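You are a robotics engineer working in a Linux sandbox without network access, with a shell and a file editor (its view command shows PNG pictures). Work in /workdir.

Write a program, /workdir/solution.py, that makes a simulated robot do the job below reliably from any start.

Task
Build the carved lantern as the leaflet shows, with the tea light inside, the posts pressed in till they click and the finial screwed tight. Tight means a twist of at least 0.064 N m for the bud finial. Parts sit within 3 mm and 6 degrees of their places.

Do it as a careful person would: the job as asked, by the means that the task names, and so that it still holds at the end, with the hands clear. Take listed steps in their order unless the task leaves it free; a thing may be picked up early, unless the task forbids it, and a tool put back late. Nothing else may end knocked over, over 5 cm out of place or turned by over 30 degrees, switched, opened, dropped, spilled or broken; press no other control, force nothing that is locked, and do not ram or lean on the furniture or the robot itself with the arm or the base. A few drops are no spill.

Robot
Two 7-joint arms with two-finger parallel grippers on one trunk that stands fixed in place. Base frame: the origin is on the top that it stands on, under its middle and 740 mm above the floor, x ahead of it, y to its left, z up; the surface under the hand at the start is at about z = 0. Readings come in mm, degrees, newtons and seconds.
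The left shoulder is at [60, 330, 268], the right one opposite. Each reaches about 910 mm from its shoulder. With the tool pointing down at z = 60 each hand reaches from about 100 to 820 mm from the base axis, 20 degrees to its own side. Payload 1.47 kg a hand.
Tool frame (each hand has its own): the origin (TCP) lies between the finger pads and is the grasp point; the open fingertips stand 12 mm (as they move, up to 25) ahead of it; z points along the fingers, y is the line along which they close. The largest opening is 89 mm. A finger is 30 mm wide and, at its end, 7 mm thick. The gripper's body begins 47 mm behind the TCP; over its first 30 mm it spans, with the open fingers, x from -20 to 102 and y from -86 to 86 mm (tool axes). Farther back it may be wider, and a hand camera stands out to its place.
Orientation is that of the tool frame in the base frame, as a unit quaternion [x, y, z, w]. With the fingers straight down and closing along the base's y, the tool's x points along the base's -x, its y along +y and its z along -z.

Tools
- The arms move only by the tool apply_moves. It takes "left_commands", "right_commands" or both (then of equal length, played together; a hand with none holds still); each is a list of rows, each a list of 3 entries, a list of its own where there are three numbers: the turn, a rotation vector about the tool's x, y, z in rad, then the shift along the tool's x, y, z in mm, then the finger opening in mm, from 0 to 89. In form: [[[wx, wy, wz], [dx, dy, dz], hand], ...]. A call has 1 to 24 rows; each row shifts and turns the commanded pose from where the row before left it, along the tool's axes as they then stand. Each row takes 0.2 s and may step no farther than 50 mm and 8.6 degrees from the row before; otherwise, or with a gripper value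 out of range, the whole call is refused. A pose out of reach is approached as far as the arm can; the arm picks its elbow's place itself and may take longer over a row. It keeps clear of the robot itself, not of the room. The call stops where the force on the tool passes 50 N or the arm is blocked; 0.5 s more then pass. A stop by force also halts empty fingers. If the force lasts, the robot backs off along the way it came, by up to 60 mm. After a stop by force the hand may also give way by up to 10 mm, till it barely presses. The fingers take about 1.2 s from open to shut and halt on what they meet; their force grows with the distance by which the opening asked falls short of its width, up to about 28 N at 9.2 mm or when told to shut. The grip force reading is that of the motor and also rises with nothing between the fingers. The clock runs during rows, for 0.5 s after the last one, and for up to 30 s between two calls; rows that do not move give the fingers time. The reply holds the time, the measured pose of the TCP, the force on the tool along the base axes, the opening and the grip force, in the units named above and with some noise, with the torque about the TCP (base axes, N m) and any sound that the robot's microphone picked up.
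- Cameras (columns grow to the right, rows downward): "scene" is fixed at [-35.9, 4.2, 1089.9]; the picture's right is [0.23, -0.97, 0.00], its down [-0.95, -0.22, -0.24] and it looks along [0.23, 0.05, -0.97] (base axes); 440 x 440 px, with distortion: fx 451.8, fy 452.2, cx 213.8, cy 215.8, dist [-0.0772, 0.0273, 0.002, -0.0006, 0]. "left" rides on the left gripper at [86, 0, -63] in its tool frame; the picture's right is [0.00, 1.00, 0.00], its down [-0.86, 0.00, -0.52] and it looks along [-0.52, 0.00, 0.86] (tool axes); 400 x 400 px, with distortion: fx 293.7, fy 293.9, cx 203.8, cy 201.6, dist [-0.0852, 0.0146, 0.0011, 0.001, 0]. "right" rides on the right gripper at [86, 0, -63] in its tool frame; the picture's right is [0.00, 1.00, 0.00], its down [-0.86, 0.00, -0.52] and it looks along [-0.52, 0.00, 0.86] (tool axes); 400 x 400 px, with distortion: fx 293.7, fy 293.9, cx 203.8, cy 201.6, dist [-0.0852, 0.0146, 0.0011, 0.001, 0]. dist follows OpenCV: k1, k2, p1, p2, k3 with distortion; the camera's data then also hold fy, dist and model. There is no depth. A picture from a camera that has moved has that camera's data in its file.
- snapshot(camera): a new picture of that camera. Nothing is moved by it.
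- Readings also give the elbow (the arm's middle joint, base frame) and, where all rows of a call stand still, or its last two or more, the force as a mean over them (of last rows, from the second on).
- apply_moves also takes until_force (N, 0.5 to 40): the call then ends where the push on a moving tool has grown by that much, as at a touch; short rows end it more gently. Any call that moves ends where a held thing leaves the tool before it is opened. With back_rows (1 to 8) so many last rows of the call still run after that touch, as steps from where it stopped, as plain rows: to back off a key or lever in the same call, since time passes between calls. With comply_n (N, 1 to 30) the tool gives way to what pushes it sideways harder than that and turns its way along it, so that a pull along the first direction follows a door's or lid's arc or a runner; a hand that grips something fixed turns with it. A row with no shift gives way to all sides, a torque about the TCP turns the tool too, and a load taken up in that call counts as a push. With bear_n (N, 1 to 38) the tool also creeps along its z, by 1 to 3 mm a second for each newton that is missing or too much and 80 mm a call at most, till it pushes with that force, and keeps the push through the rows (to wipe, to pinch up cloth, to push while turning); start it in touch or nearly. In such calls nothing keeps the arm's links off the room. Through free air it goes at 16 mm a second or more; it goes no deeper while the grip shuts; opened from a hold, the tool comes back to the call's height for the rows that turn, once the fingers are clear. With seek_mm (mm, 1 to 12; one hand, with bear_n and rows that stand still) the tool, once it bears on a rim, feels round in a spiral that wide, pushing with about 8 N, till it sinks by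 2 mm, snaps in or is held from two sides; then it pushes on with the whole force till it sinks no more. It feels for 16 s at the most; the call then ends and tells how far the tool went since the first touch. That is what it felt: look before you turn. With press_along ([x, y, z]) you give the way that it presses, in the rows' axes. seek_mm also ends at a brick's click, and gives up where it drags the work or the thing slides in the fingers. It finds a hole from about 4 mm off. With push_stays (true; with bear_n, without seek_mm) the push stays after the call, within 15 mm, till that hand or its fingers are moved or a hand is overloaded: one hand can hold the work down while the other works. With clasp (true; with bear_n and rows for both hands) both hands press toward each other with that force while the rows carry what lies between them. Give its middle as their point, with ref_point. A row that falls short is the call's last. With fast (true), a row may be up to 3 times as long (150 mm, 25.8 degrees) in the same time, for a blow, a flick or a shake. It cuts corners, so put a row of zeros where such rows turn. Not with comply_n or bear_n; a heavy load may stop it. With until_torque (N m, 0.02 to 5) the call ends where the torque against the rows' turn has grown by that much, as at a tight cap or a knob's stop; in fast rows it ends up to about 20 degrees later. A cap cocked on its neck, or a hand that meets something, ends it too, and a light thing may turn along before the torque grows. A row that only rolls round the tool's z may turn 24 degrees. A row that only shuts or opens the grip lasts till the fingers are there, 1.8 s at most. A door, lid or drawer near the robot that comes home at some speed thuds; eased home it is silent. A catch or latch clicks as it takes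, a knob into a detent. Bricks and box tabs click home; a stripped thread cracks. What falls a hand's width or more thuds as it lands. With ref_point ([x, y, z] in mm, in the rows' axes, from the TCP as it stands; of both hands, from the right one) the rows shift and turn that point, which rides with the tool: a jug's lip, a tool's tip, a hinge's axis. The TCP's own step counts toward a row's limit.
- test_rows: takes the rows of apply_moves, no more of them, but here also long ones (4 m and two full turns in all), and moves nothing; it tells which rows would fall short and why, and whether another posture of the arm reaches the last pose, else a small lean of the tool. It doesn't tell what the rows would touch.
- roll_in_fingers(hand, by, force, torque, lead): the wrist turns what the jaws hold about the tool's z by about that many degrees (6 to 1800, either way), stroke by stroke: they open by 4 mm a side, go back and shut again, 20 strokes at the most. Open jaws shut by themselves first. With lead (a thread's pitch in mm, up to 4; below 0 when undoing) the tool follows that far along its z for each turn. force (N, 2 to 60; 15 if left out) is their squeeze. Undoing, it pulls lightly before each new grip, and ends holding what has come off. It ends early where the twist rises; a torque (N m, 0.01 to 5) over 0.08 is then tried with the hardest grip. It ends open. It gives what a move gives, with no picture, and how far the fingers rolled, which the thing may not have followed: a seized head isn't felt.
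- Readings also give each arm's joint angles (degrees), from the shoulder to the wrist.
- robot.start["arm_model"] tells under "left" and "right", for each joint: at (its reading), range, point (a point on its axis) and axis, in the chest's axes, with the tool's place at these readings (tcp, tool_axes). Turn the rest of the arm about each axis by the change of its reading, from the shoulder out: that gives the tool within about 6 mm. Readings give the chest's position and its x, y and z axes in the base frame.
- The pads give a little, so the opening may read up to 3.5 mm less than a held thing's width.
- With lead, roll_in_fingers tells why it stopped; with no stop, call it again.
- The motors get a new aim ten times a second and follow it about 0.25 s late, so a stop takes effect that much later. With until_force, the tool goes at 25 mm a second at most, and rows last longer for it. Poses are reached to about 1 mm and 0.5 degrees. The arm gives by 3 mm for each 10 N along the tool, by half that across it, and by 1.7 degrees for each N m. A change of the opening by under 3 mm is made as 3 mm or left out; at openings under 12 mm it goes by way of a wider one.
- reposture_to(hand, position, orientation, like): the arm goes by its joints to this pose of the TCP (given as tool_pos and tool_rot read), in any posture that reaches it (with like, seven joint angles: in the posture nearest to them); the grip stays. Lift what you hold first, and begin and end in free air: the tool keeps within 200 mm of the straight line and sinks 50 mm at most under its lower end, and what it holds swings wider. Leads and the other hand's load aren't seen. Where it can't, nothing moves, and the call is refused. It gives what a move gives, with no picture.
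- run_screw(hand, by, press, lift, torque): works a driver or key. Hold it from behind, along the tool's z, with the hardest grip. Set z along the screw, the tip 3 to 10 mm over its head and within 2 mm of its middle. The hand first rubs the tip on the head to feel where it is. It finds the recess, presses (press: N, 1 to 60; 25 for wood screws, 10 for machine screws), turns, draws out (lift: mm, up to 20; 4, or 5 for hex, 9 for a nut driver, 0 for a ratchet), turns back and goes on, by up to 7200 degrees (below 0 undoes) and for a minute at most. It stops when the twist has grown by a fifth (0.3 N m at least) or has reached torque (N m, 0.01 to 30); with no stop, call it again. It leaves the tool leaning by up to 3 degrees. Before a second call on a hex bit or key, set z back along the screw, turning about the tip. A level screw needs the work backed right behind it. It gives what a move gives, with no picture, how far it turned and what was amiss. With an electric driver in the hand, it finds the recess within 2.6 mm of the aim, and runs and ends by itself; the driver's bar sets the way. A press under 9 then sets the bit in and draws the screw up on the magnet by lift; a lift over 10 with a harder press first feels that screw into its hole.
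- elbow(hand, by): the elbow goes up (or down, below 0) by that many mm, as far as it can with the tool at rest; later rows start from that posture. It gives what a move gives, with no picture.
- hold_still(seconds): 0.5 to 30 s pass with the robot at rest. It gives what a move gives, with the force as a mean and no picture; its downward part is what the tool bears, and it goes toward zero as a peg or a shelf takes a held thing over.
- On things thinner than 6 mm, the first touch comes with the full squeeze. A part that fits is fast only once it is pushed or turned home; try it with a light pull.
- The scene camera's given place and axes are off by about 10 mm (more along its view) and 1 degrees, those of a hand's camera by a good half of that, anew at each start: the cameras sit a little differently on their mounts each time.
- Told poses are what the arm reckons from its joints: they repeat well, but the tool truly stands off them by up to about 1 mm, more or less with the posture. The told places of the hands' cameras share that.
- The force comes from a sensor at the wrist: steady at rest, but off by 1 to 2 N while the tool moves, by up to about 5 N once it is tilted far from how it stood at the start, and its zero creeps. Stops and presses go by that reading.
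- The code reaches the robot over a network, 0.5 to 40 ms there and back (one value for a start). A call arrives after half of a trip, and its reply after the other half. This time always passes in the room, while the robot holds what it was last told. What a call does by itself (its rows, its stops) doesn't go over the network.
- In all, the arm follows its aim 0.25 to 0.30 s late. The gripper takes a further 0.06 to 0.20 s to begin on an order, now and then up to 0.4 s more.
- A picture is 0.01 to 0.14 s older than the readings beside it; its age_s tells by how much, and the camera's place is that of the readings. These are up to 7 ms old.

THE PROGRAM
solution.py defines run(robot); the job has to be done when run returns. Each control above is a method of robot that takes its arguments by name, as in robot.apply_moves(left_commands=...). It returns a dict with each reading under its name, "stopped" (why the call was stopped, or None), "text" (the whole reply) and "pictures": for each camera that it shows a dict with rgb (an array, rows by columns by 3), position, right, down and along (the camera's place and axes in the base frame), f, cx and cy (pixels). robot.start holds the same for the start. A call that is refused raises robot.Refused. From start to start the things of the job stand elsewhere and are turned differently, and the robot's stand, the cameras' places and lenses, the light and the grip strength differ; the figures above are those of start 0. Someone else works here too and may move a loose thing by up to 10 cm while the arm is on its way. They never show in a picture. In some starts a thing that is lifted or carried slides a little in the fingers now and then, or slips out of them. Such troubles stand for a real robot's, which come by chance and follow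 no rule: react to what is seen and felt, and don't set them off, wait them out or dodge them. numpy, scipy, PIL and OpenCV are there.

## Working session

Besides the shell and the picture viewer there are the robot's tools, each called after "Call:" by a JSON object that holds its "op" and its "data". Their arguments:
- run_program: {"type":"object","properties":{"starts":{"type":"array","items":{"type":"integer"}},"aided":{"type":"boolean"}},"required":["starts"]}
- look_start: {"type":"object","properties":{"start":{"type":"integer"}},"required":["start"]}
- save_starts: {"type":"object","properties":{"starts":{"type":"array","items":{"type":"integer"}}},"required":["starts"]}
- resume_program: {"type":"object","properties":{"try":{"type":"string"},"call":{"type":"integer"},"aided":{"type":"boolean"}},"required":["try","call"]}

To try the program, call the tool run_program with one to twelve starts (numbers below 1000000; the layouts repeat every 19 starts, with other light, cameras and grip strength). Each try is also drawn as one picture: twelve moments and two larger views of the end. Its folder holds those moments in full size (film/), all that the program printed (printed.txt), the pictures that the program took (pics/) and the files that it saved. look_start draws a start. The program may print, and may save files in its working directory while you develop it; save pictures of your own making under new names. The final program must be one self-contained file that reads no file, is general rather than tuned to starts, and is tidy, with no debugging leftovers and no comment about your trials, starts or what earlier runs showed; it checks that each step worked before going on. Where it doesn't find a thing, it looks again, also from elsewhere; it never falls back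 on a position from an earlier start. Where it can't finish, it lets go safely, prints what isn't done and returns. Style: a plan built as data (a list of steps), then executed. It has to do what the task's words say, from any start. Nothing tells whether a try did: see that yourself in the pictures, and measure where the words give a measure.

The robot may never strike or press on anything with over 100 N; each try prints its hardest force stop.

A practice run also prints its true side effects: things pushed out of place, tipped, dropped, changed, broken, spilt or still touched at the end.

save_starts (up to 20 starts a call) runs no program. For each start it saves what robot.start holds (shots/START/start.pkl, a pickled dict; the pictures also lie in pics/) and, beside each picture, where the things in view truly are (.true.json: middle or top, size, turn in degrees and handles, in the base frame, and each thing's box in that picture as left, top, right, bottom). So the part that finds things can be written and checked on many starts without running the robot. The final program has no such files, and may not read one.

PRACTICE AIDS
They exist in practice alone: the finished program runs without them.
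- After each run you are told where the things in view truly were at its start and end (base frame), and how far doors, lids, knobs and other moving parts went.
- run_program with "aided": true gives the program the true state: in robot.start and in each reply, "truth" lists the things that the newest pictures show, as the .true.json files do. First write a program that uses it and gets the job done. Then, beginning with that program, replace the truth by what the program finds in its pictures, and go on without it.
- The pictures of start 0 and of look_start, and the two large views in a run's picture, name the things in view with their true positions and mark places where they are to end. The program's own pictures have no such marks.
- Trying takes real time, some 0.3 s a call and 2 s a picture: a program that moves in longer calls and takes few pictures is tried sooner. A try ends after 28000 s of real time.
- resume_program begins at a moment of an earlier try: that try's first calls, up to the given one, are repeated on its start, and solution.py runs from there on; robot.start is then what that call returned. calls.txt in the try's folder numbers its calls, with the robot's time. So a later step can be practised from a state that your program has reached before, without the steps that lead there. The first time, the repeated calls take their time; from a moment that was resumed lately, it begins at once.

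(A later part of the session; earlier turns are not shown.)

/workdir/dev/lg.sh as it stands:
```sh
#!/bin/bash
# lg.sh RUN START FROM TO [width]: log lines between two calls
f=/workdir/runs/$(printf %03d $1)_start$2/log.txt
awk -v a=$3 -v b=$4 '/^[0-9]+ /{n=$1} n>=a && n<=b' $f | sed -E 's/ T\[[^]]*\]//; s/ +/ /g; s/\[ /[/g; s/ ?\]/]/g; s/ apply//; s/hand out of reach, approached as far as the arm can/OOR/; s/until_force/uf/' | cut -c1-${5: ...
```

View /workdir/runs/021_start5/film.png

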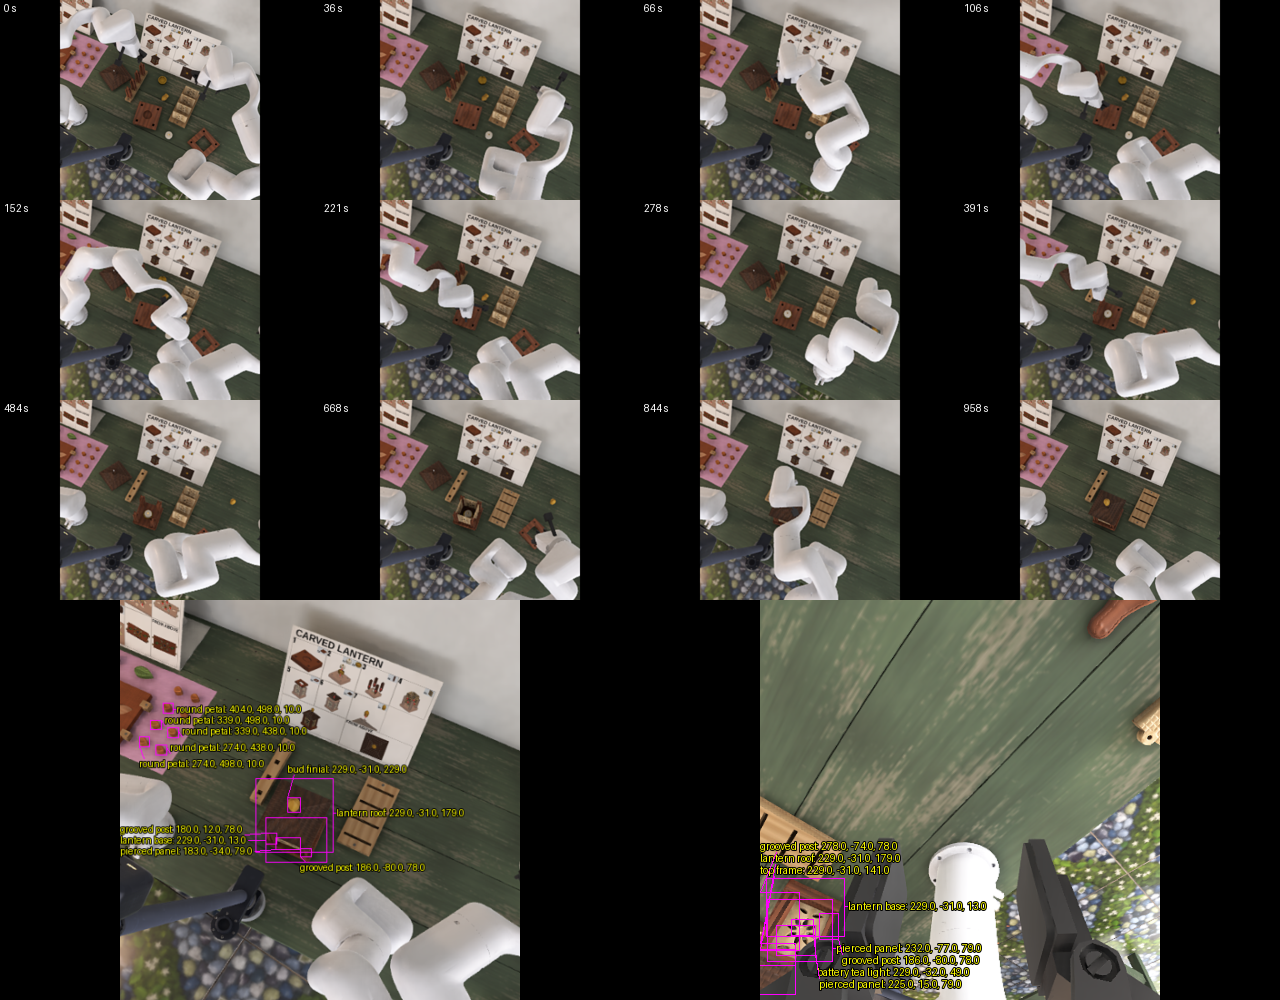

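```bash
cd /workdir; dev/lg.sh 21 8 178 212 330; grep -c . runs/021_start8/log.txt
```

```text
178 t208.7 r [239.7 -115.8 66.] y-136.8 [0.04 0.11] F[0.0, -0.2, 0.1] w37.6 g23.5 J7 1.7 el562 {'uf': 3} ['TOUCH']
179 snap right # 30
load follow [-0.02 0.06 0.02 -0. 0. 0.] 0.67 57 | [-0.29 0.06 0.27 -0. 0. 0.] 0.65 55 
 slide 13.0 [-1.27 0.04 1.07 -0. 0. 0.] 0.54 46
 slide 26.0 [-1.33 0.14 16.85 -0. 0. 0.] 0.37 36
 at [-0.58 -0.02 0.37 0.1 -0.11 -0.04]
 at [-0.58 -0.02 0.37 0.1 -0.11 -0.04]
 at [-0.58 -0.02 0.37 0.1 -0.11 -0.04]
 at [-0.58 -0.02 0.37 0.1 -0.11 -0.04]
180 t209.8 r [239.9 -115.6 66.] y-136.8 [0.08 0.21] F[0.2, -0.2, 0.2] w37.6 g23.5 J7 1.7 el562 {'uf': 4} ['TOUCH']
 at [-0.92 0. 0.37 0.14 -0.01 -0.04]
 at [-0.92 0. 0.37 0.14 -0.01 -0.04]
181 t211.0 r [239.8 -115.6 65.9] y-136.8 [0.08 0.21] F[0.1, 0.0, -0.4] w54.4 g0.0 J7 1.7 el562 
182 t212.4 r [239.3 -116. 125.9] y-136.7 [0.08 0.21] F[-0.2, 0.3, -0.7] w54.4 g0.1 J7 1.1 el546 
183 snap right # 31
rise tea light follow [-0.31 -0.06 -0.4 0. 0. 0.] 0.95 70 | [-0.08 -0.05 -0.8 0. 0. 0.] 0.93 69 
RISE tea light -0.4019780002931448
184 t213.3 r [239.4 -115.9 125.7] y-136.8 [0.04 0.11] F[-0.1, 0.1, -0.4] w54.4 g0.2 J7 1.1 el547 
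== state 184 next 3
===== 3 get the finial ready
plan finial right 24.17 [60. 41. 0. 98. -49. 30. -90.] [-43. 44. 0. 147. -39. -69. -9.]
185 test every row is in reach
186 t219.8 r [395.6 212.1 194.5] y11.0 [-0.09 -29.8] F[-0.3, -1.0, 1.6] w42.4 g0.0 J7 -99.4 el516 
187 t221.3 r [396. 211.4 77.7] y11.4 [0.05 -29.84] F[-0.1, -0.9, 1.5] w42.4 g0.0 J7 -87.5 el482 
188 snap right # 32
sight finial follow [0.17 -0.26 0.07 0. 0. 0.08] 0.86 54 | [0.41 -0.33 0.04 0. 0. 0.66] 0.87 54 
189 t222.3 r [399.7 211.4 71.5] y11.4 [0.16 -29.85] F[-0.2, -1.1, 1.7] w42.4 g0.1 J7 -87.2 el479 
190 t224.8 r [422.3 216.3 30.8] y11.4 [0.16 -29.85] F[-0.2, -0.7, 1.8] w42.4 g0.1 J7 -86.0 el451 {'uf': 5} 
191 snap right # 33
sight finial follow [0.1 -0.3 0.1 0. 0. 0.01] 0.77 40 | [0.46 -0.26 0.07 0. 0. 0.62] 0.7 37 
192 t226.3 r [422.3 216.4 31.] y10.9 [0.16 -29.93] F[0.1, -1.2, 1.9] w28.8 g24.1 J7 -85.7 el451 
193 t227.7 r [422.3 215.8 55.9] y10.8 [0.19 -29.93] F[-0.2, -0.9, 1.7] w28.8 g23.9 J7 -88.1 el463 
194 test every row is in reach
195 t233.6 r [586.6 -314.2 259.7] y-121.5 [-0.04 32.49] F[-0.5, -1.7, 0.7] w28.8 g23.4 J7 -87.5 el560 
196 t235.9 r [494. -510.6 259.3] y179.7 [-0.38 60.26] F[0.1, -1.1, 3.7] w28.8 g24.4 J7 -119.5 el559 
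197 t237.1 r [494.2 -510. 365.2] y179.9 [-0.43 60.26] F[0.0, -0.9, 3.6] w28.8 g24.2 J7 -78.0 el545 
refused it found no way there; nothing moved
Trying again to get the finial ready: the right hand did not get to where it was sent (it found no way there; nothing moved).
! c198 s3 get the finial ready: the right hand did not get to where it was sent (it found no way there; nothing moved)
plan finial right 15.43 <<run_path>.Thing object at 0x7ffa76231b50> [-59. 44. 0. 158. -63. -68. -24.]
199 test every row is in reach
200 t240.4 r [404. -453.1 214.5] y-165.5 [-0.5 59.96] F[-0.3, -1.8, 3.5] w28.8 g23.4 J7 -114.8 el518 
201 t241.8 r [404.3 -453.5 366.] y-165.6 [-0.39 59.89] F[-0.1, -1.7, 3.2] w28.8 g23.9 J7 -77.4 el485 
refused it found no way there; nothing moved
Trying again to get the finial ready: the right hand did not get to where it was sent (it found no way there; nothing moved).
! c202 s3 get the finial ready: the right hand did not get to where it was sent (it found no way there; nothing moved)
plan finial right 15.56 <<run_path>.Thing object at 0x7ffa76231b50> [-78. 44. 0. 159. -66. -67. -27.]
203 test every row is in reach
204 t244.9 r [343.6 -541.1 214.6] y179.7 [-0.26 60.16] F[-0.5, -1.6, 3.6] w28.8 g23.7 J7 -108.2 el496 
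205 t246.3 r [344.1 -540.6 365.6] y-180.0 [-0.12 60.1] F[0.0, -1.5, 3.7] w28.8 g23.7 J7 -76.2 el473 
refused it found no way there; nothing moved
Trying again to get the finial ready: the right hand did not get to where it was sent (it found no way there; nothing moved).
! c206 s3 get the finial ready: the right hand did not get to where it was sent (it found no way there; nothing moved)
plan finial right 16.01 <<run_path>.Thing object at 0x7ffa76231b50> [-41. 45. 0. 142. -67. -62. -9.]
207 test every row is in reach
208 t249.8 r [496.7 -397.7 215.3] y-150.3 [-0.22 60.02] F[-0.5, -1.9, 2.6] w28.8 g23.7 J7 -124.6 el561 
209 t251.2 r [496.1 -398.2 366.6] y-150.4 [-0.37 60.16] F[-0.5, -2.1, 2.4] w28.8 g24.0 J7 -88.6 el541 
refused it found no way there; nothing moved
STOPPED c210 s3 get the finial ready: the right hand did not get to where it was sent (it found no way there; nothing moved)
plan finial right 4.49 <<run_path>.Thing object at 0x7ffa76231b50> [-22. 16. 0. 133. -29. 54. -30.]
211 test every row is in reach
212 t255.5 r [368.2 -535.2 214.5] y-150.1 [0.21 -29.79] F[1.0, 1.9, -2.2] w28.8 g23.3 J7 -41.8 el564 
303
```

```bash
cd /workdir; ls runs/021_start8; sed -n 190,200p runs/021_start8/calls.txt | cut -c1-300; grep -h "^plan finial" runs/021_start*/log.txt | sed 's/<<[^>]*>[^>]*>/LOAD/' | cut -c1-200; grep -h -c "repos" runs/021_start*/log.txt
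```

```text
calls.txt
film
film.png
log.txt
pics
printed.txt
shots.pk
solution.py
state_133.pk
state_156.pk
state_184.pk
190 224.8 s apply_moves
191 224.8 s snapshot
192 226.3 s apply_moves
193 227.7 s apply_moves
194 228.2 s test_rows
195 233.6 s apply_moves
196 235.9 s apply_moves
197 237.1 s apply_moves
198 238.7 s test_rows
199 240.4 s apply_moves
200 241.8 s apply_moves
plan finial right 20.7 [ 39.  15.   0. 139. -68.  27. -60.] [-19.  45.   0. 150.  10. -74.   0.]
plan finial right 15.46 LOAD [-52.  44.   0. 155. -58. -68. -21.]
plan finial right 15.56 LOAD [-47.  45.   0. 144. -43. -66.  -9.]
plan finial right 15.75 LOAD [-35.  44.   0. 146. -60. -65. -12.]
plan finial right 4.06 LOAD [-47.   8.   0. 145.  -8.  56. -12.]
plan finial left 28.54 [ 19.  15.  -0. 136.  -1.  29.  48.] [78. 41. -0. 92. -2. 47. -9.]
plan finial left 29.1 LOAD [ 43.  23.  -0. 123.  -2.  34.  15.]
plan finial right 22.65 [ 52.  22.   0. 128. -50.  39. -57.] [-23.  45.   0. 155. -33. -76. -15.]
plan finial right 15.26 LOAD [-19.  45.   0. 150.  10. -74.   0.]
plan finial right 15.81 LOAD [-47.  45.   0. 144. -43. -66.  -9.]
plan finial right 3.98 LOAD [-54.  -1.  -0. 157.   6.  54.   0.]
plan finial right 26.79 [ 41.  10.   0. 144.   1.  26.  57.] [-27.   0.   0. 157.   0.  23.  93.]
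plan finial right 19.22 [-11.   8.   0. 147. -42.  45. -36.] [ -6.  45.   0. 156.   8. -81.   0.]
plan finial right 0.94 [-11.  17.   0. 131.   1.  32.   3.] [ 62. -25.  -0. 139.   1.  66.   6.]
plan finial right 2.81 [-11.  17.   0. 131.   1.  32.   3.] [ 61. -25.  -0. 139.   1.  66.   6.]
plan finial right 28.92 [ 79.  20.   0. 124.  11.  49. -66.] [-44.  -7.  -0. 164.   4.  23. 102.]
plan finial right 28.99 [ 79.  20.   0. 124.  11.  49. 114.] [-44.  -7.  -0. 164.   4.  23. -18.]
plan finial right 19.26 [-40.  14.   0. 136.  -5.  60.  -9.] [ -7.  46.   0. 157.  20. -81.   6.]
plan finial right 1.12 [-19.  16.   0. 134.   1.  31.  -6.] [ 59. -12.  -0. 128.   1.  64.   3.]
plan finial right 2.5 [-19.  16.   0. 134.   1.  31.  -6.] [ 59. -12.  -0. 128.   0.  64.   3.]
plan finial right 29.98 [ 58.  60.   0.  59.   1.  61. -87.] [-49. -10.  -0. 168.   2.  21. -21.]
plan finial right 19.26 [-44.  11.   0. 141.  -7.  58.  -9.] [-19.  45.   0. 150.  10. -74.   0.]
plan finial right 24.17 [ 60.  41.   0.  98. -49.  30. -90.] [-43.  44.   0. 147. -39. -69.  -9.]
plan finial right 15.43 LOAD [-59.  44.   0. 158. -63. -68. -24.]
plan finial right 15.56 LOAD [-78.  44.   0. 159. -66. -67. -27.]
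plan finial right 16.01 LOAD [-41.  45.   0. 142. -67. -62.  -9.]
plan finial right 4.49 LOAD [-22.  16.   0. 133. -29.  54. -30.]
plan finial right 25.75 [ 75.   0.   0. 157. 122.  12.  39.] [-15.  45.   0. 155.   0. -80.   0.]
plan finial right 15.95 LOAD [-63.  44.   0. 154. -56. -69. -18.]
plan finial right 1.29 [-30.  11.   0. 140.   3.  28.  -3.] [ 59.  -3.  -0. 118.   1.  65.  -3.]
7
7
10
12
9
9
6
14
```

```bash
cd /workdir; for s in 5 6 7 8 9 10 11 12; do echo "--- $s"; grep -E "repos|refused|^=====.*(finial ready|screw)" runs/021_start$s/log.txt | sed -E 's/ T\[[^]]*\]//; s/ F\[[^]]*\]//; s/ +/ /g; s/([0-9]\.[0-9])[0-9]+/\1/g' | cut -c1-260 | uniq; done
```

```text
--- 5
9 t16.1 repos l [161.2 21.4 371.8] y163.5 [-0.1 31.0] w88.8 g0.0 J7 80.6 el526 {'position': [160.8, 21.4, 371.7], 'orientation': [0.9, -0.1, 0.2, 0.0], 'like': [92.8, -40.2, 0.0, 134.5, -30.7, 79.3, 81.0]} 
16 t21.7 repos l [366.6 113.6 371.8] y144.7 [-0.1 31.2] w88.8 g0.2 J7 -0.6 el514 {'position': [366.6, 113.5, 371.7], 'orientation': [0.9, -0.2, 0.2, 0.0], 'like': [35.2, -44.2, 0.0, 142.1, 1.4e-14, 51.1, -0.0]} 
51 t44.9 repos r [161.1 -21.6 371.6] y-163.7 [-0.0 30.9] w88.8 g0.0 J7 80.5 el525 {'position': [160.8, -21.4, 371.7], 'orientation': [0.9, 0.1, 0.2, -0.0], 'like': [93.8, -40.3, -0.0, 134.9, -30.0, 79.6, 78.0]} 
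78 t75.3 repos r [224.3 -14.8 329.7] y-79.0 [-0.1 31.0] w88.8 g0.0 J7 -62.4 el522 {'position': [224.2, -14.9, 330.0], 'orientation': [0.6, 0.7, 0.1, -0.2], 'like': [49.2, -41.6, -0.0, 144.0, 28.2, 60.3, -63.0]} 
125 t120.1 repos l [236.8 -34.6 329.6] y155.0 [ 0.0 31.1] w88.8 g0.1 J7 61.3 el546 {'position': [236.8, -34.7, 330.0], 'orientation': [0.9, -0.2, 0.2, 0.0], 'like': [75.0, -30.8, 0.0, 137.2, -28.7, 55.9, 63.0]} 
147 t160.3 repos l [451.5 -8.2 330. ] y120.0 [-0.0 0.1 ] w64.8 g0.1 J7 -19.1 el552 {'position': [451.2, -8.4, 330.0], 'orientation': [0.8, -0.5, -5.3e-17, -3.0e-17], 'like': [40.6, 7.6, -0.0, 90.8, -0.1, 81.4, -18.0]} 
===== 3 get the finial ready
240 t307.3 repos r [ 249.5 -559.9 329.7] y129.4 [-0.0 -0.2] w41.6 g0.0 J7 -1.1 el538 {'position': [250.0, -560.0, 330.0], 'orientation': [0.9, -0.4, -5.5e-17, -2.6e-17], 'like': [-49.4, -35.2, -0.0, 131.5, 0.4, 83.6, -2.9]} 
===== 6 get the finial ready
===== 9 get the finial ready
===== 12 get the finial ready
398 t530.3 repos r [ 281.3 -190.5 329.8] y90.1 [ 0.0 -0.0] w26.0 g0.1 J7 121.0 el519 {'position': [281.2, -190.5, 330.0], 'orientation': [0.7, -0.7, -4.3e-17, -4.3e-17], 'like': [33.0, -42.8, -0.0, 136.0, 0.1, 86.8, 120.0]} 
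472 t636.7 repos r [ 250.4 -559.8 329.4] y129.4 [0.1 0.0] w22.0 g0.0 J7 -0.5 el537 {'position': [250.0, -560.0, 330.0], 'orientation': [0.9, -0.4, -5.5e-17, -2.6e-17], 'like': [-49.4, -35.2, -0.0, 131.5, 0.4, 83.6, -2.9]} 
491 t670.8 repos r [ 193.5 -385.5 377.9] y-141.3 [-0.1 30.7] w22.0 g0.1 J7 -106.1 el437 {'position': [193.1, -385.4, 377.7], 'orientation': [0.9, 0.3, 0.2, -0.0], 'like': [-83.1, -65.3, -0.0, 139.9, 29.6, 119.2, -110.9]} 
498 t680.5 repos r [ 203.9 -331. 377.7] y118.6 [ 0.0 30.7] w22.0 g0.2 J7 107.4 el436 {'position': [203.6, -331.1, 377.7], 'orientation': [0.8, -0.4, 0.2, 0.1], 'like': [63.5, -65.5, -0.0, 140.3, -32.0, 120.7, 108.0]} 
504 t688.7 repos r [ 315.1 -352.9 329.6] y157.5 [ 0.0 -0.1] w58.0 g0.0 J7 17.1 el516 {'position': [314.6, -352.6, 330.0], 'orientation': [0.9, -0.1, -6.0e-17, -1.1e-17], 'like': [-4.0, -44.0, -0.0, 136.6, 0.1, 87.3, 15.0]} 
===== 21 screw the finial on
--- 6
9 t15.8 repos r [160.6 -21.8 371.7] y-163.5 [ 0.0 30.9] w88.7 g0.0 J7 79.9 el525 {'position': [160.8, -21.4, 371.7], 'orientation': [0.9, 0.1, 0.2, -0.0], 'like': [93.8, -40.3, -0.0, 134.9, -30.0, 79.6, 78.0]} 
16 t21.3 repos r [ 366.5 -113.3 371.3] y-144.6 [-0.1 30.9] w88.7 g0.1 J7 -1.5 el515 {'position': [366.6, -113.5, 371.7], 'orientation': [0.9, 0.2, 0.2, -0.0], 'like': [36.4, -44.2, -0.0, 142.1, 2.0, 51.0, -2.9]} 
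51 t44.0 repos l [161. 21.5 371.7] y163.7 [-0.0 30.8] w88.7 g0.0 J7 79.9 el526 {'position': [160.8, 21.4, 371.7], 'orientation': [0.9, -0.1, 0.2, 0.0], 'like': [92.8, -40.2, 0.0, 134.5, -30.7, 79.3, 81.0]} 
78 t72.8 repos l [208.8 113.4 330.4] y83.9 [-0.0 30.7] w88.7 g0.2 J7 -67.3 el454 {'position': [208.8, 113.7, 330.0], 'orientation': [-0.6, 0.7, -0.1, -0.1], 'like': [30.6, -61.6, 0.0, 152.4, 28.0, 76.7, -66.0]} 
125 t117.7 repos r [216.8 -79.2 329.8] y-161.1 [-0.1 31.0] w88.7 g0.1 J7 62.2 el479 {'position': [216.0, -79.4, 330.0], 'orientation': [0.9, 0.1, 0.2, -0.0], 'like': [77.7, -54.8, -0.0, 150.3, -27.2, 69.7, 63.0]} 
===== 3 get the finial ready
193 t215.9 repos r [130.9 108.7 329.9] y-44.0 [-14.9 -0.0] w41.9 g0.0 J7 -58.8 el556 {'position': [131.2, 108.4, 330.0], 'orientation': [0.3, 0.9, -0.1, -0.0], 'like': [76.5, 4.2, 0.0, 93.7, 7.5, 94.9, -59.9]} 
197 t230.1 repos r [131.3 108.7 330. ] y135.9 [14.9 0.1 ] w41.9 g0.1 J7 121.1 el556 {'position': [131.2, 108.4, 330.0], 'orientation': [0.9, -0.3, -0.0, 0.1], 'like': [76.5, 4.2, 0.0, 93.7, 7.5, 94.9, 120.0]} 
209 t248.1 repos r [ 269.4 -539.6 359.4] y150.0 [-0.1 0.0] w28.8 g28.5 J7 -14.5 el538 {'position': [269.3, -539.6, 359.3], 'orientation': [0.9, -0.2, 0.0, -0.0], 'like': [-45.0, -34.8, -0.0, 126.4, 0.0, 88.3, -14.9]} 
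237 t292.1 repos r [ 249.5 -559.9 330.3] y129.3 [0.0 0.2] w41.6 g0.1 J7 -0.2 el537 {'position': [250.0, -560.0, 330.0], 'orientation': [0.9, -0.4, -5.5e-17, -2.6e-17], 'like': [-49.4, -35.2, -0.0, 131.5, 0.4, 83.6, -2.9]} 
===== 6 get the finial ready
===== 9 get the finial ready
===== 12 get the finial ready
===== 21 screw the finial on
--- 7
9 t16.2 repos r [161.3 -21.1 371.7] y-163.6 [ 0.0 31.1] w88.8 g0.0 J7 80.4 el526 {'position': [160.8, -21.4, 371.7], 'orientation': [0.9, 0.1, 0.2, -0.0], 'like': [93.8, -40.3, -0.0, 134.9, -30.0, 79.6, 78.0]} 
16 t21.9 repos r [ 366.4 -113.8 371.4] y-144.5 [ 0.0 30.9] w88.8 g0.1 J7 -1.5 el515 {'position': [366.6, -113.5, 371.7], 'orientation': [0.9, 0.2, 0.2, -0.0], 'like': [36.4, -44.2, -0.0, 142.1, 2.0, 51.0, -2.9]} 
51 t46.8 repos l [161.2 21.5 371.3] y163.8 [ 0.0 31.0] w88.8 g0.1 J7 80.1 el525 {'position': [160.8, 21.4, 371.7], 'orientation': [0.9, -0.1, 0.2, 0.0], 'like': [92.8, -40.2, 0.0, 134.5, -30.7, 79.3, 81.0]} 
78 t76.3 repos l [184.8 124.6 330. ] y80.6 [ 0.0 30.9] w88.8 g0.0 J7 -69.8 el435 {'position': [184.6, 125.0, 330.0], 'orientation': [-0.6, 0.7, -0.1, -0.2], 'like': [29.3, -66.2, 0.0, 153.5, 28.9, 82.3, -69.0]} 
125 t121.4 repos r [238.2 22. 329.2] y-78.0 [-0.0 31. ] w88.8 g0.0 J7 -62.4 el542 {'position': [238.4, 21.4, 330.0], 'orientation': [0.6, 0.7, 0.1, -0.2], 'like': [51.7, -33.1, -0.0, 138.8, 28.6, 56.7, -63.0]} 
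169 t186.5 repos l [199.6 26.4 372.5] y170.7 [ 0.0 31.0] w0.0 g15.1 J7 79.1 el530 {'position': [200.0, 26.3, 372.8], 'orientation': [0.9, -0.0, 0.2, 0.0], 'like': [85.3, -38.2, 0.0, 133.1, -30.7, 78.5, 81.0]} 
175 t194.8 repos l [411.2 61. 330.1] y105.0 [ 0.1 -0.0] w65.2 g0.0 J7 -37.9 el565 {'position': [411.2, 61.2, 330.0], 'orientation': [0.7, -0.6, -4.8e-17, -3.7e-17], 'like': [37.0, -7.2, 0.0, 108.0, -0.3, 79.1, -36.0]} 
===== 3 get the finial ready
252 t308.1 repos r [ 174.3 -521.7 373.8] y178.8 [-0.0 30.8] w42.3 g0.1 J7 -87.2 el470 {'position': [174.2, -521.7, 373.7], 'orientation': [0.9, -0.0, 0.2, 0.0], 'like': [-94.0, -57.1, -0.0, 140.5, 30.7, 97.1, -92.9]} 
refused it found no way there; nothing moved
263 t318.6 repos r [ 250.2 -560. 330.1] y129.3 [0.0 0.2] w42.3 g0.1 J7 -0.5 el537 {'position': [250.0, -560.0, 330.0], 'orientation': [0.9, -0.4, -5.5e-17, -2.6e-17], 'like': [-49.4, -35.2, -0.0, 131.5, 0.4, 83.6, -2.9]} 
--- 8
5 t10.0 repos r [ 249.9 -560. 329.9] y129.7 [ 0.0 -0.1 ] w88.8 g0.1 J7 -0.6 el538 {'position': [250.0, -560.0, 330.0], 'orientation': [0.9, -0.4, -5.5e-17, -2.6e-17], 'like': [-49.4, -35.2, -0.0, 131.5, 0.4, 83.6, -2.9]} 
11 t19.2 repos l [161.4 21.2 371.8] y164.0 [ 0.1 30.8] w88.8 g0.0 J7 79.9 el526 {'position': [160.8, 21.4, 371.7], 'orientation': [0.9, -0.1, 0.2, 0.0], 'like': [92.8, -40.2, 0.0, 134.5, -30.7, 79.3, 81.0]} 
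18 t24.9 repos l [366.5 113.3 371.4] y144.7 [-0.1 30.8] w88.8 g0.0 J7 -0.5 el515 {'position': [366.6, 113.5, 371.7], 'orientation': [0.9, -0.2, 0.2, 0.0], 'like': [35.2, -44.2, 0.0, 142.1, 1.4e-14, 51.1, -0.0]} 
53 t49.3 repos r [160.9 -21.5 371.6] y-163.5 [-0.2 30.9] w88.8 g0.1 J7 79.9 el525 {'position': [160.8, -21.4, 371.7], 'orientation': [0.9, 0.1, 0.2, -0.0], 'like': [93.8, -40.3, -0.0, 134.9, -30.0, 79.6, 78.0]} 
81 t83.8 repos r [ 170.4 -134.1 329.4] y-89.8 [-0.0 5.1] w88.8 g0.1 J7 -32.2 el480 {'position': [170.5, -134.0, 330.0], 'orientation': [0.7, 0.7, 0.0, -0.0], 'like': [58.0, -54.6, -0.0, 142.5, 2.6, 87.8, -32.9]} 
119 t123.2 repos l [ 247.8 -117.4 329.8] y151.8 [ 0.2 31.0] w88.8 g0.1 J7 61.0 el565 {'position': [247.8, -116.9, 330.0], 'orientation': [0.9, -0.2, 0.2, 0.0], 'like': [75.4, -14.9, 0.0, 124.3, -29.6, 52.0, 63.0]} 
===== 3 get the finial ready
refused it found no way there; nothing moved
--- 9
9 t16.5 repos r [160.8 -21.2 371.7] y-163.8 [ 0.2 31.0] w88.8 g0.0 J7 80.2 el526 {'position': [160.8, -21.4, 371.7], 'orientation': [0.9, 0.1, 0.2, -0.0], 'like': [93.8, -40.3, -0.0, 134.9, -30.0, 79.6, 78.0]} 
16 t22.3 repos r [ 366.2 -112.9 371.6] y-144.5 [ 0.0 31.0] w88.8 g0.0 J7 -1.4 el515 {'position': [366.6, -113.5, 371.7], 'orientation': [0.9, 0.2, 0.2, -0.0], 'like': [36.4, -44.2, -0.0, 142.1, 2.0, 51.0, -2.9]} 
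51 t46.5 repos l [161. 21. 371.6] y163.7 [ 0.1 30.9] w88.8 g0.1 J7 79.8 el525 {'position': [160.8, 21.4, 371.7], 'orientation': [0.9, -0.1, 0.2, 0.0], 'like': [92.8, -40.2, 0.0, 134.5, -30.7, 79.3, 81.0]} 
78 t76.8 repos l [220. 153.3 330.1] y91.4 [-0.1 30.8] w88.8 g0.0 J7 -70.3 el433 {'position': [219.9, 153.1, 330.0], 'orientation': [0.6, -0.6, 0.1, 0.1], 'like': [18.0, -66.5, 0.0, 153.6, 28.9, 82.7, -69.0]} 
120 t117.9 repos r [225.8 -29. 329.7] y-160.9 [-0.0 30.9] w88.8 g0.0 J7 65.2 el518 {'position': [225.9, -29.2, 330.0], 'orientation': [0.9, 0.1, 0.2, -0.0], 'like': [76.6, -42.9, -0.0, 144.4, -28.4, 63.7, 66.0]} 
127 t125.9 repos r [284. 66.9 329.9] y-80.7 [ 0.1 30.8] w88.8 g0.1 J7 -61.7 el561 {'position': [283.4, 67.0, 330.0], 'orientation': [0.6, 0.7, 0.1, -0.2], 'like': [51.8, -20.8, -0.0, 129.5, 29.5, 52.6, -63.0]} 
173 t192.6 repos l [253.1 69. 371.7] y-178.5 [ 0.0 30.8] w88.8 g0.0 J7 78.3 el525 {'position': [252.6, 68.7, 371.4], 'orientation': [0.9, 0.0, 0.2, -0.0], 'like': [74.2, -40.4, 0.0, 134.6, -30.7, 79.0, 81.0]} 
179 t202.2 repos l [250.8 559.7 330. ] y-129.4 [ 0.1 -0.0] w88.8 g0.1 J7 0.3 el537 {'position': [250.0, 560.0, 330.0], 'orientation': [0.9, 0.4, -5.5e-17, 2.6e-17], 'like': [-51.4, -35.2, 0.0, 131.5, -0.4, 83.6, 2.9]} 
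193 t224.0 repos r [294.7 62.8 361.6] y166.2 [ 0.0 -0.2] w46.4 g22.3 J7 72.6 el564 {'position': [294.7, 62.6, 362.1], 'orientation': [0.9, -0.1, -0.0, -0.0], 'like': [59.2, -3.7, -0.0, 99.0, 0.2, 84.6, 72.0]} 
210 t247.2 repos r [ 250.4 -559.9 329.8] y129.7 [ 0.2 -0.1] w62.7 g0.1 J7 -0.5 el538 {'position': [250.0, -560.0, 330.0], 'orientation': [0.9, -0.4, -5.5e-17, -2.6e-17], 'like': [-49.4, -35.2, -0.0, 131.5, 0.4, 83.6, -2.9]} 
===== 3 get the finial ready
243 t296.2 repos r [170.4 -33.8 329.8] y96.0 [ -0.0 -29.9] w41.9 g0.1 J7 136.0 el482 {'position': [170.2, -33.7, 330.0], 'orientation': [0.7, -0.6, -0.1, -0.1], 'like': [58.2, -54.1, -0.0, 151.1, 20.9, 60.1, 135.0]} 
refused it found no way there; nothing moved
258 t318.5 repos r [ 405.2 -540. 365.4] y-180.0 [ 0. 60.2] w28.8 g23.2 J7 73.4 el564 {'position': [404.5, -540.0, 365.2], 'orientation': [0.8, -0.0, 0.5, -0.0], 'like': [-67.2, -16.1, -0.0, 134.9, -108.3, -57.9, 72.0]} 
269 t338.9 repos r [ 250.2 -560.1 329.9] y129.6 [0.0 0.1] w41.6 g0.1 J7 -0.3 el537 {'position': [250.0, -560.0, 330.0], 'orientation': [0.9, -0.4, -5.5e-17, -2.6e-17], 'like': [-49.4, -35.2, -0.0, 131.5, 0.4, 83.6, -2.9]} 
===== 6 get the finial ready
===== 9 get the finial ready
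===== 12 get the finial ready
refused it found no way there; nothing moved
510 t695.2 repos r [ 249.6 -560.1 329.7] y129.6 [-0.0 0.1 ] w25.9 g0.0 J7 -0.8 el537 {'position': [250.0, -560.0, 330.0], 'orientation': [0.9, -0.4, -5.5e-17, -2.6e-17], 'like': [-49.4, -35.2, -0.0, 131.5, 0.4, 83.6, -2.9]} 
--- 10
9 t16.2 repos l [160.9 21.3 371.4] y163.5 [-0.0 30.9] w88.8 g0.0 J7 79.8 el525 {'position': [160.8, 21.4, 371.7], 'orientation': [0.9, -0.1, 0.2, 0.0], 'like': [92.8, -40.2, 0.0, 134.5, -30.7, 79.3, 81.0]} 
16 t21.6 repos l [366.9 113.2 371.1] y144.8 [-0.2 31.0] w88.8 g0.0 J7 -0.5 el515 {'position': [366.6, 113.5, 371.7], 'orientation': [0.9, -0.2, 0.2, 0.0], 'like': [35.2, -44.2, 0.0, 142.1, 1.4e-14, 51.1, -0.0]} 
56 t57.2 repos r [227.6 101.8 330. ] y131.7 [-0.1 31.0] w88.8 g0.1 J7 129.8 el544 {'position': [227.2, 101.7, 330.0], 'orientation': [0.8, -0.3, 0.2, 0.1], 'like': [81.8, 11.7, 0.0, 87.3, -23.8, 101.0, 129.0]} 
78 t75.4 repos r [224.7 0.6 329.8] y-77.6 [-0.1 30.8] w88.8 g0.1 J7 -62.5 el530 {'position': [224.5, 0.5, 330.0], 'orientation': [0.6, 0.7, 0.1, -0.2], 'like': [51.1, -38.5, -0.0, 142.2, 28.4, 58.8, -63.0]} 
120 t113.6 repos l [241.6 -17.7 330.1] y156.3 [ 0.0 30.9] w88.8 g0.0 J7 60.8 el541 {'position': [241.1, -17.3, 330.0], 'orientation': [0.9, -0.1, 0.2, 0.0], 'like': [73.7, -33.7, 0.0, 139.2, -28.7, 56.7, 63.0]} 
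127 t121.5 repos l [175.6 89.6 329.7] y76.4 [ 0.1 30.9] w88.8 g0.0 J7 -66.1 el456 {'position': [175.9, 89.9, 330.0], 'orientation': [-0.5, 0.7, -0.1, -0.2], 'like': [41.1, -61.1, 0.0, 152.3, 28.0, 75.2, -66.0]} 
===== 3 get the finial ready
refused it found no way there; nothing moved
232 t278.1 repos r [ 250.1 -560.1 330.5] y129.6 [-0.1 -0.0] w41.5 g0.1 J7 0.0 el538 {'position': [250.0, -560.0, 330.0], 'orientation': [0.9, -0.4, -5.5e-17, -2.6e-17], 'like': [-49.4, -35.2, -0.0, 131.5, 0.4, 83.6, -2.9]} 
--- 11
9 t16.1 repos l [160.7 20.9 371.5] y163.8 [-0.0 30.6] w88.9 g0.0 J7 80.0 el526 {'position': [160.8, 21.4, 371.7], 'orientation': [0.9, -0.1, 0.2, 0.0], 'like': [92.8, -40.2, 0.0, 134.5, -30.7, 79.3, 81.0]} 
16 t21.8 repos l [366.5 113.3 371.8] y144.8 [ 0.1 31.0] w88.9 g0.1 J7 -0.5 el514 {'position': [366.6, 113.5, 371.7], 'orientation': [0.9, -0.2, 0.2, 0.0], 'like': [35.2, -44.2, 0.0, 142.1, 1.4e-14, 51.1, -0.0]} 
51 t44.5 repos r [160.9 -21. 371.6] y-163.4 [ 0.1 30.9] w88.9 g0.1 J7 79.9 el526 {'position': [160.8, -21.4, 371.7], 'orientation': [0.9, 0.1, 0.2, -0.0], 'like': [93.8, -40.3, -0.0, 134.9, -30.0, 79.6, 78.0]} 
78 t74.5 repos r [230.3 0.7 329.6] y-78.2 [ 0.1 30.9 ] w88.9 g0.1 J7 -62.8 el532 {'position': [230.7, 0.6, 330.0], 'orientation': [0.6, 0.7, 0.1, -0.2], 'like': [50.1, -37.8, -0.0, 141.8, 28.2, 58.8, -63.0]} 
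120 t113.5 repos l [235.4 -14.1 329.6] y156.7 [-0.0 31.1] w88.9 g0.1 J7 62.6 el539 {'position': [235.4, -13.4, 330.0], 'orientation': [0.9, -0.1, 0.2, 0.0], 'like': [74.3, -34.6, 0.0, 139.5, -29.9, 57.8, 65.9]} 
127 t121.3 repos l [180.6 100.3 330.5] y76.9 [ 0.0 30.7] w88.9 g0.0 J7 -68.1 el452 {'position': [180.6, 100.6, 330.0], 'orientation': [-0.5, 0.7, -0.1, -0.2], 'like': [36.0, -62.1, 0.0, 152.6, 28.1, 77.9, -66.0]} 
===== 3 get the finial ready
206 t232.3 repos l [ 178.7 -270.9 355.7] y90.2 [-0.3 0.1] w28.9 g22.6 J7 -10.5 el484 {'position': [180.0, -270.7, 355.8], 'orientation': [0.7, -0.7, 0.0, -0.0], 'like': [78.4, 33.6, -0.0, 49.0, 0.0, 97.1, -9.0]} 
refused it found no way there; nothing moved
--- 12
9 t16.2 repos r [161.1 -21. 371.7] y-163.9 [-0.1 30.7 ] w88.9 g0.0 J7 79.8 el526 {'position': [160.8, -21.4, 371.7], 'orientation': [0.9, 0.1, 0.2, -0.0], 'like': [93.8, -40.3, -0.0, 134.9, -30.0, 79.6, 78.0]} 
16 t21.8 repos r [ 366.6 -113.6 371.2] y-144.5 [ 0.1 30.7] w88.9 g0.0 J7 -1.4 el515 {'position': [366.6, -113.5, 371.7], 'orientation': [0.9, 0.2, 0.2, -0.0], 'like': [36.4, -44.2, -0.0, 142.1, 2.0, 51.0, -2.9]} 
51 t44.7 repos l [161.1 21.7 371.5] y163.7 [-0.0 31.0] w88.9 g0.1 J7 79.9 el525 {'position': [160.8, 21.4, 371.7], 'orientation': [0.9, -0.1, 0.2, 0.0], 'like': [92.8, -40.2, 0.0, 134.5, -30.7, 79.3, 81.0]} 
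78 t74.9 repos l [182.7 126.9 330.1] y81.6 [ 0.0 30.9] w88.9 g0.0 J7 -68.4 el429 {'position': [182.7, 126.3, 330.0], 'orientation': [-0.6, 0.7, -0.1, -0.2], 'like': [28.5, -67.4, 0.0, 154.1, 28.5, 82.5, -66.0]} 
120 t115.7 repos r [200.8 -86.9 330. ] y-157.8 [-0.1 31.1] w88.9 g0.0 J7 61.1 el464 {'position': [200.6, -87.0, 330.0], 'orientation': [0.9, 0.1, 0.2, -0.0], 'like': [80.2, -58.7, -0.0, 151.8, -27.3, 71.4, 63.0]} 
127 t123.6 repos r [253.9 40.6 329.9] y-77.7 [ 0.2 31.1] w88.9 g0.1 J7 -64.1 el551 {'position': [254.0, 40.6, 330.0], 'orientation': [0.6, 0.7, 0.1, -0.2], 'like': [52.4, -27.8, -0.0, 134.8, 30.5, 55.2, -65.9]} 
167 t186.9 repos l [342.2 200.9 360.9] y-148.4 [-0.0 31. ] w64.8 g0.1 J7 83.1 el518 {'position': [341.9, 201.0, 361.3], 'orientation': [0.9, 0.2, 0.2, -0.0], 'like': [46.3, -43.0, 0.0, 137.4, -31.1, 79.9, 83.9]} 
182 t207.1 repos l [356.6 260.4 361.3] y111.4 [ 0.1 31.1] w64.8 g0.1 J7 -82.8 el514 {'position': [356.1, 260.4, 361.3], 'orientation': [0.7, -0.5, 0.2, 0.1], 'like': [-9.9, -44.5, 0.0, 138.5, 30.5, 80.6, -81.0]} 
189 t214.7 repos l [342.1 200.7 360.8] y-148.4 [-0.0 31. ] w64.8 g0.1 J7 83.0 el518 {'position': [341.5, 200.9, 361.3], 'orientation': [0.9, 0.2, 0.2, -0.0], 'like': [46.4, -43.1, 0.0, 137.4, -31.1, 80.0, 83.9]} 
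195 t222.6 repos l [249.7 560.5 329.4] y-129.4 [-0.1 -0.0] w64.8 g0.0 J7 1.0 el538 {'position': [250.0, 560.0, 330.0], 'orientation': [0.9, 0.4, -5.5e-17, 2.6e-17], 'like': [-51.4, -35.2, 0.0, 131.5, -0.4, 83.6, 2.9]} 
```

```bash
cd /workdir; cat > dev/lg.sh <<'E'
#!/bin/bash
# lg.sh RUN START FROM TO [width]: log lines between two calls
f=/workdir/runs/$(printf %03d $1)_start$2/log.txt
awk -v a=$3 -v b=$4 '/^[0-9]+ /{n=$1} n>=a && n<=b' $f | sed -E "s/ T\[[^]]*\]//; s/ +/ /g; s/\[ /[/g; s/ ?\]/]/g; s/ apply//; s/hand out of reach, approached as far as the arm can/OOR/; s/until_force/uf/; s/'position'.*'like'/like/; s/([0-9]\.[0-9][0-9])[0-9]+/\1/g; s/<<run_path[^ ]* object at [^ ]*/LOAD/; s/every row is in reach/ok/; s/^([0-9]+) t[0-9.]+/\1/" | grep -v -E '^ ?(slide|at \[)|^Trying' | cut -c1-${5:-230}
E
dev/lg.sh 21 7 232 264 250; echo; dev/lg.sh 21 9 478 500 300
```

```text
232 snap right # 42
sight finial follow [0.22 -0.04 0.08 0. 0. -0.01] 0.7 54 | [0.25 -0.05 0.06 0. 0. -0.05] 0.69 53 
233 r [434.1 254.2 28.3] y-38.1 [0.15 -0.07] F[0.2, -0.2, -0.2] w28.8 g21.2 J7 -75.6 el364 
234 r [434. 254.2 52.9] y-38.1 [0.15 -0.07] F[0.1, 0.1, -0.3] w28.8 g20.6 J7 -75.9 el374 
235 test ok
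236 r [498.6 -365. 256.5] y-137.8 [0.17 -0.19] F[0.5, -0.3, -0.5] w28.8 g21.2 J7 -46.3 el565 
237 r [240.9 -540.2 258.] y150.3 [0.53 -0.21] F[0.1, -0.2, -0.1] w28.8 g21.3 J7 -8.5 el520 
238 r [240.9 -540.5 71.6] y150.2 [0.22 0.06] F[0.1, -0.1, -0.1] w28.8 g20.9 J7 -9.0 el558 
239 snap right # 43
load follow [-0.04 0.05 -0.09 0. 0. 0.] 0.73 52 | [0.31 0.13 -0.54 0. 0. 0.] 0.83 57 SHIFT
240 r [240.2 -540.1 32.1] y150.3 [0.22 0.06] F[0.1, -0.2, -0.5] w28.8 g20.6 J7 -10.8 el565 {'uf': 4} 
241 r [240.6 -540.4 27.6] y150.3 [0.22 0.06] F[0.0, 0.1, 0.4] w28.8 g20.6 J7 -11.3 el565 {'uf': 2} ['TOUCH']
set down [-0.08 0.31 0.63 0.3 0.13 -0.08]
242 r [240.6 -540.4 27.5] y150.3 [0.22 0.06] F[-0.2, 0.0, -0.2] w42.3 g0.0 J7 -11.3 el565 
243 r [240.7 -539.7 83.2] y150.3 [0.19 0.17] F[-0.1, -0.2, -0.4] w42.3 g0.1 J7 -8.7 el555 
plan finial right 19.26 [-44. 11. 0. 141. -7. 58. -9.] [-19. 45. 0. 150. 10. -74. 0.]
244 test ok
245 r [272.3 -558.8 193.9] y149.7 [-0.01 -30.15] F[0.3, -0.5, 0.3] w42.3 g0.0 J7 -9.4 el564 
246 r [272.4 -559.5 78.5] y149.6 [0.02 -30.14] F[0.6, -0.4, 0.7] w42.3 g0.1 J7 -10.5 el550 
247 snap right # 44
sight finial follow [0.02 -0. -0.01 0. 0. 0.] 0.07 4 | [-5.39 -0.57 -0.02 0. 0. 1.5] 0.08 5 
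! c247 s3 get the finial ready: the finial is not where it was
248 test ok
249 test ok
250 r [174.3 -521.2 373.2] y178.8 [0.14 30.96] F[-0.3, 0.2, -1.8] w42.3 g0.1 J7 -38.9 el380 
251 r [174.3 -521.5 373.4] y178.8 [0.26 30.85] F[-0.3, 0.1, -1.7] w42.3 g0.1 J7 -38.8 el381 
252 repos r [174.3 -521.7 373.8] y178.8 [-0.09 30.85] F[-0.3, 0.3, -1.2] w42.3 g0.1 J7 -87.2 el470 {like: [-94.07, -57.10, -0.0, 140.51, 30.74, 97.19, -92.99]} 
253 r [174.2 -521.6 373.8] y178.8 [-0.09 30.85] F[-0.4, 0.2, -1.4] w42.3 g0.0 J7 -87.1 el470 
254 snap right # 45
255 test ok
256 test ok
257 r [236.6 -485. 373.9] y78.9 [0.19 31.09] F[-1.1, -0.5, -1.3] w42.3 g0.0 J7 2.2 el256 
258 r [236.6 -485. 374.] y79.1 [0.18 30.99] F[-1.0, -0.3, -1.1] w42.3 g0.1 J7 2.1 el257 
refused it found no way there; nothing moved
STOPPED c259 s3 get the finial ready: the right hand did not get to where it was sent (it found no way there; nothing moved)
260 test ok
261 r [251. -559.5 330.] y129.8 [-0.3 0.11] F[0.0, -0.1, -0.5] w42.3 g0.2 J7 -40.9 el455 
262 r [250.7 -559.3 329.9] y129.7 [-0.2 0.16] F[-0.1, -0.1, -0.4] w42.3 g0.1 J7 -40.9 el455 
263 repos r [250.2 -560. 330.1] y129.3 [0.01 0.26] F[0.2, -0.2, -0.1] w42.3 g0.1 J7 -0.5 el537 {like: [-49.41, -35.29, -0.0, 131.58, 0.44, 83.69, -2.99]} 
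264 r [250.3 -559.8 330.2] y129.6 [-0.1 -0.05] F[-0.3, 0.2, -0.6] w42.3 g0.0 J7 -0.8 el537 

478 r [283.9 -139.3 154.6] y-89.8 [-0.24 0.08] F[-0.1, 0.0, 0.5] w25.9 g0.1 J7 -65.9 el537 
479 snap right # 81
sight panel rack follow [0.14 -0.29 0. 0. 0. 0.25] 0.67 196 | [0.24 -0.32 -0.02 0. 0. 0.41] 0.65 192 
480 r [283.6 -140.6 146.] y-89.8 [-0.24 0.08] F[0.2, -0.2, 0.5] w25.9 g0.0 J7 -66.0 el538 
481 r [283.9 -140.3 96.4] y-89.8 [-0.08 0.08] F[0.0, 0.0, 0.3] w25.9 g0.0 J7 -65.1 el552 {'uf': 5} 
482 snap right # 82
sight panel rack follow [0.47 0.28 -0.07 0. 0. 0.42] 0.72 162 | [0.53 0.31 -0.07 0. 0. 0.48] 0.75 168 
483 r [283.7 -140.5 96.3] y-89.5 [-0.16 -0.16] F[-0.2, 0.2, 0.3] w6.1 g22.5 J7 -65.1 el552 
484 r [283.5 -140.2 121.2] y-89.5 [-0.08 -0.24] F[0.0, 0.0, -0.1] w6.1 g22.1 J7 -65.4 el546 
485 test ok
486 r [293.2 107.6 279.] y-179.2 [-0.23 -0.11] F[0.0, 0.2, -0.2] w6.1 g22.3 J7 49.7 el549 
487 r [292.3 107.7 422.1] y-179.1 [-0.12 -0.11] F[0.1, -0.3, 0.5] w6.1 g22.0 J7 47.9 el541 
refused it found no way there; nothing moved
! c488 s18 slide the fourth panel: the right hand did not get to where it was sent (it found no way there; nothing moved)
plan panel right 2.11 LOAD [62. 13. 0. 120. 1. 47. -120.]
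489 test ok
490 r [295. 107.5 278.3] y0.3 [-0.34 -0.23] F[-0.1, -0.1, 0.2] w6.1 g22.2 J7 -122.5 el556 
491 r [294.8 108.2 421.7] y0.2 [-0.34 -0.23] F[0.3, 0.0, 0.2] w6.1 g22.0 J7 -125.3 el548 
refused it found no way there; nothing moved
! c492 s18 slide the fourth panel: the right hand did not get to where it was sent (it found no way there; nothing moved)
plan panel right 4.17 LOAD [62. 13. 0. 120. 1. 47. 60.]
493 test ok
494 r [294.6 108. 279.1] y-179.1 [-0.34 -0.11] F[0.2, -0.2, 0.0] w6.1 g21.8 J7 47.7 el546 
495 r [294.8 107.2 421.7] y-179.0 [-0.46 -0.11] F[0.5, -0.3, 0.0] w6.1 g22.4 J7 46.8 el540 
refused it found no way there; nothing moved
! c496 s18 slide the fourth panel: the right hand did not get to where it was sent (it found no way there; nothing moved)
plan panel right 5.11 LOAD [62. 13. 0. 120. 1. 47. -120.]
497 test ok
498 r [294.2 107.4 278.3] y0.3 [-0.23 -0.11] F[-0.1, -0.2, 0.4] w6.1 g22.2 J7 -122.6 el556 
499 r [294.3 107.9 421.9] y0.3 [-0.12 -0.23] F[-0.2, -0.2, -0.1] w6.1 g22.0 J7 -125.3 el549 
refused it found no way there; nothing moved
STOPPED c500 s18 slide the fourth panel: the right hand did not get to where it was sent (it found no way there; nothing moved)
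plan panel right 0.27 LOAD [35. -12. -0. 154. 2. 38. -57.]
```

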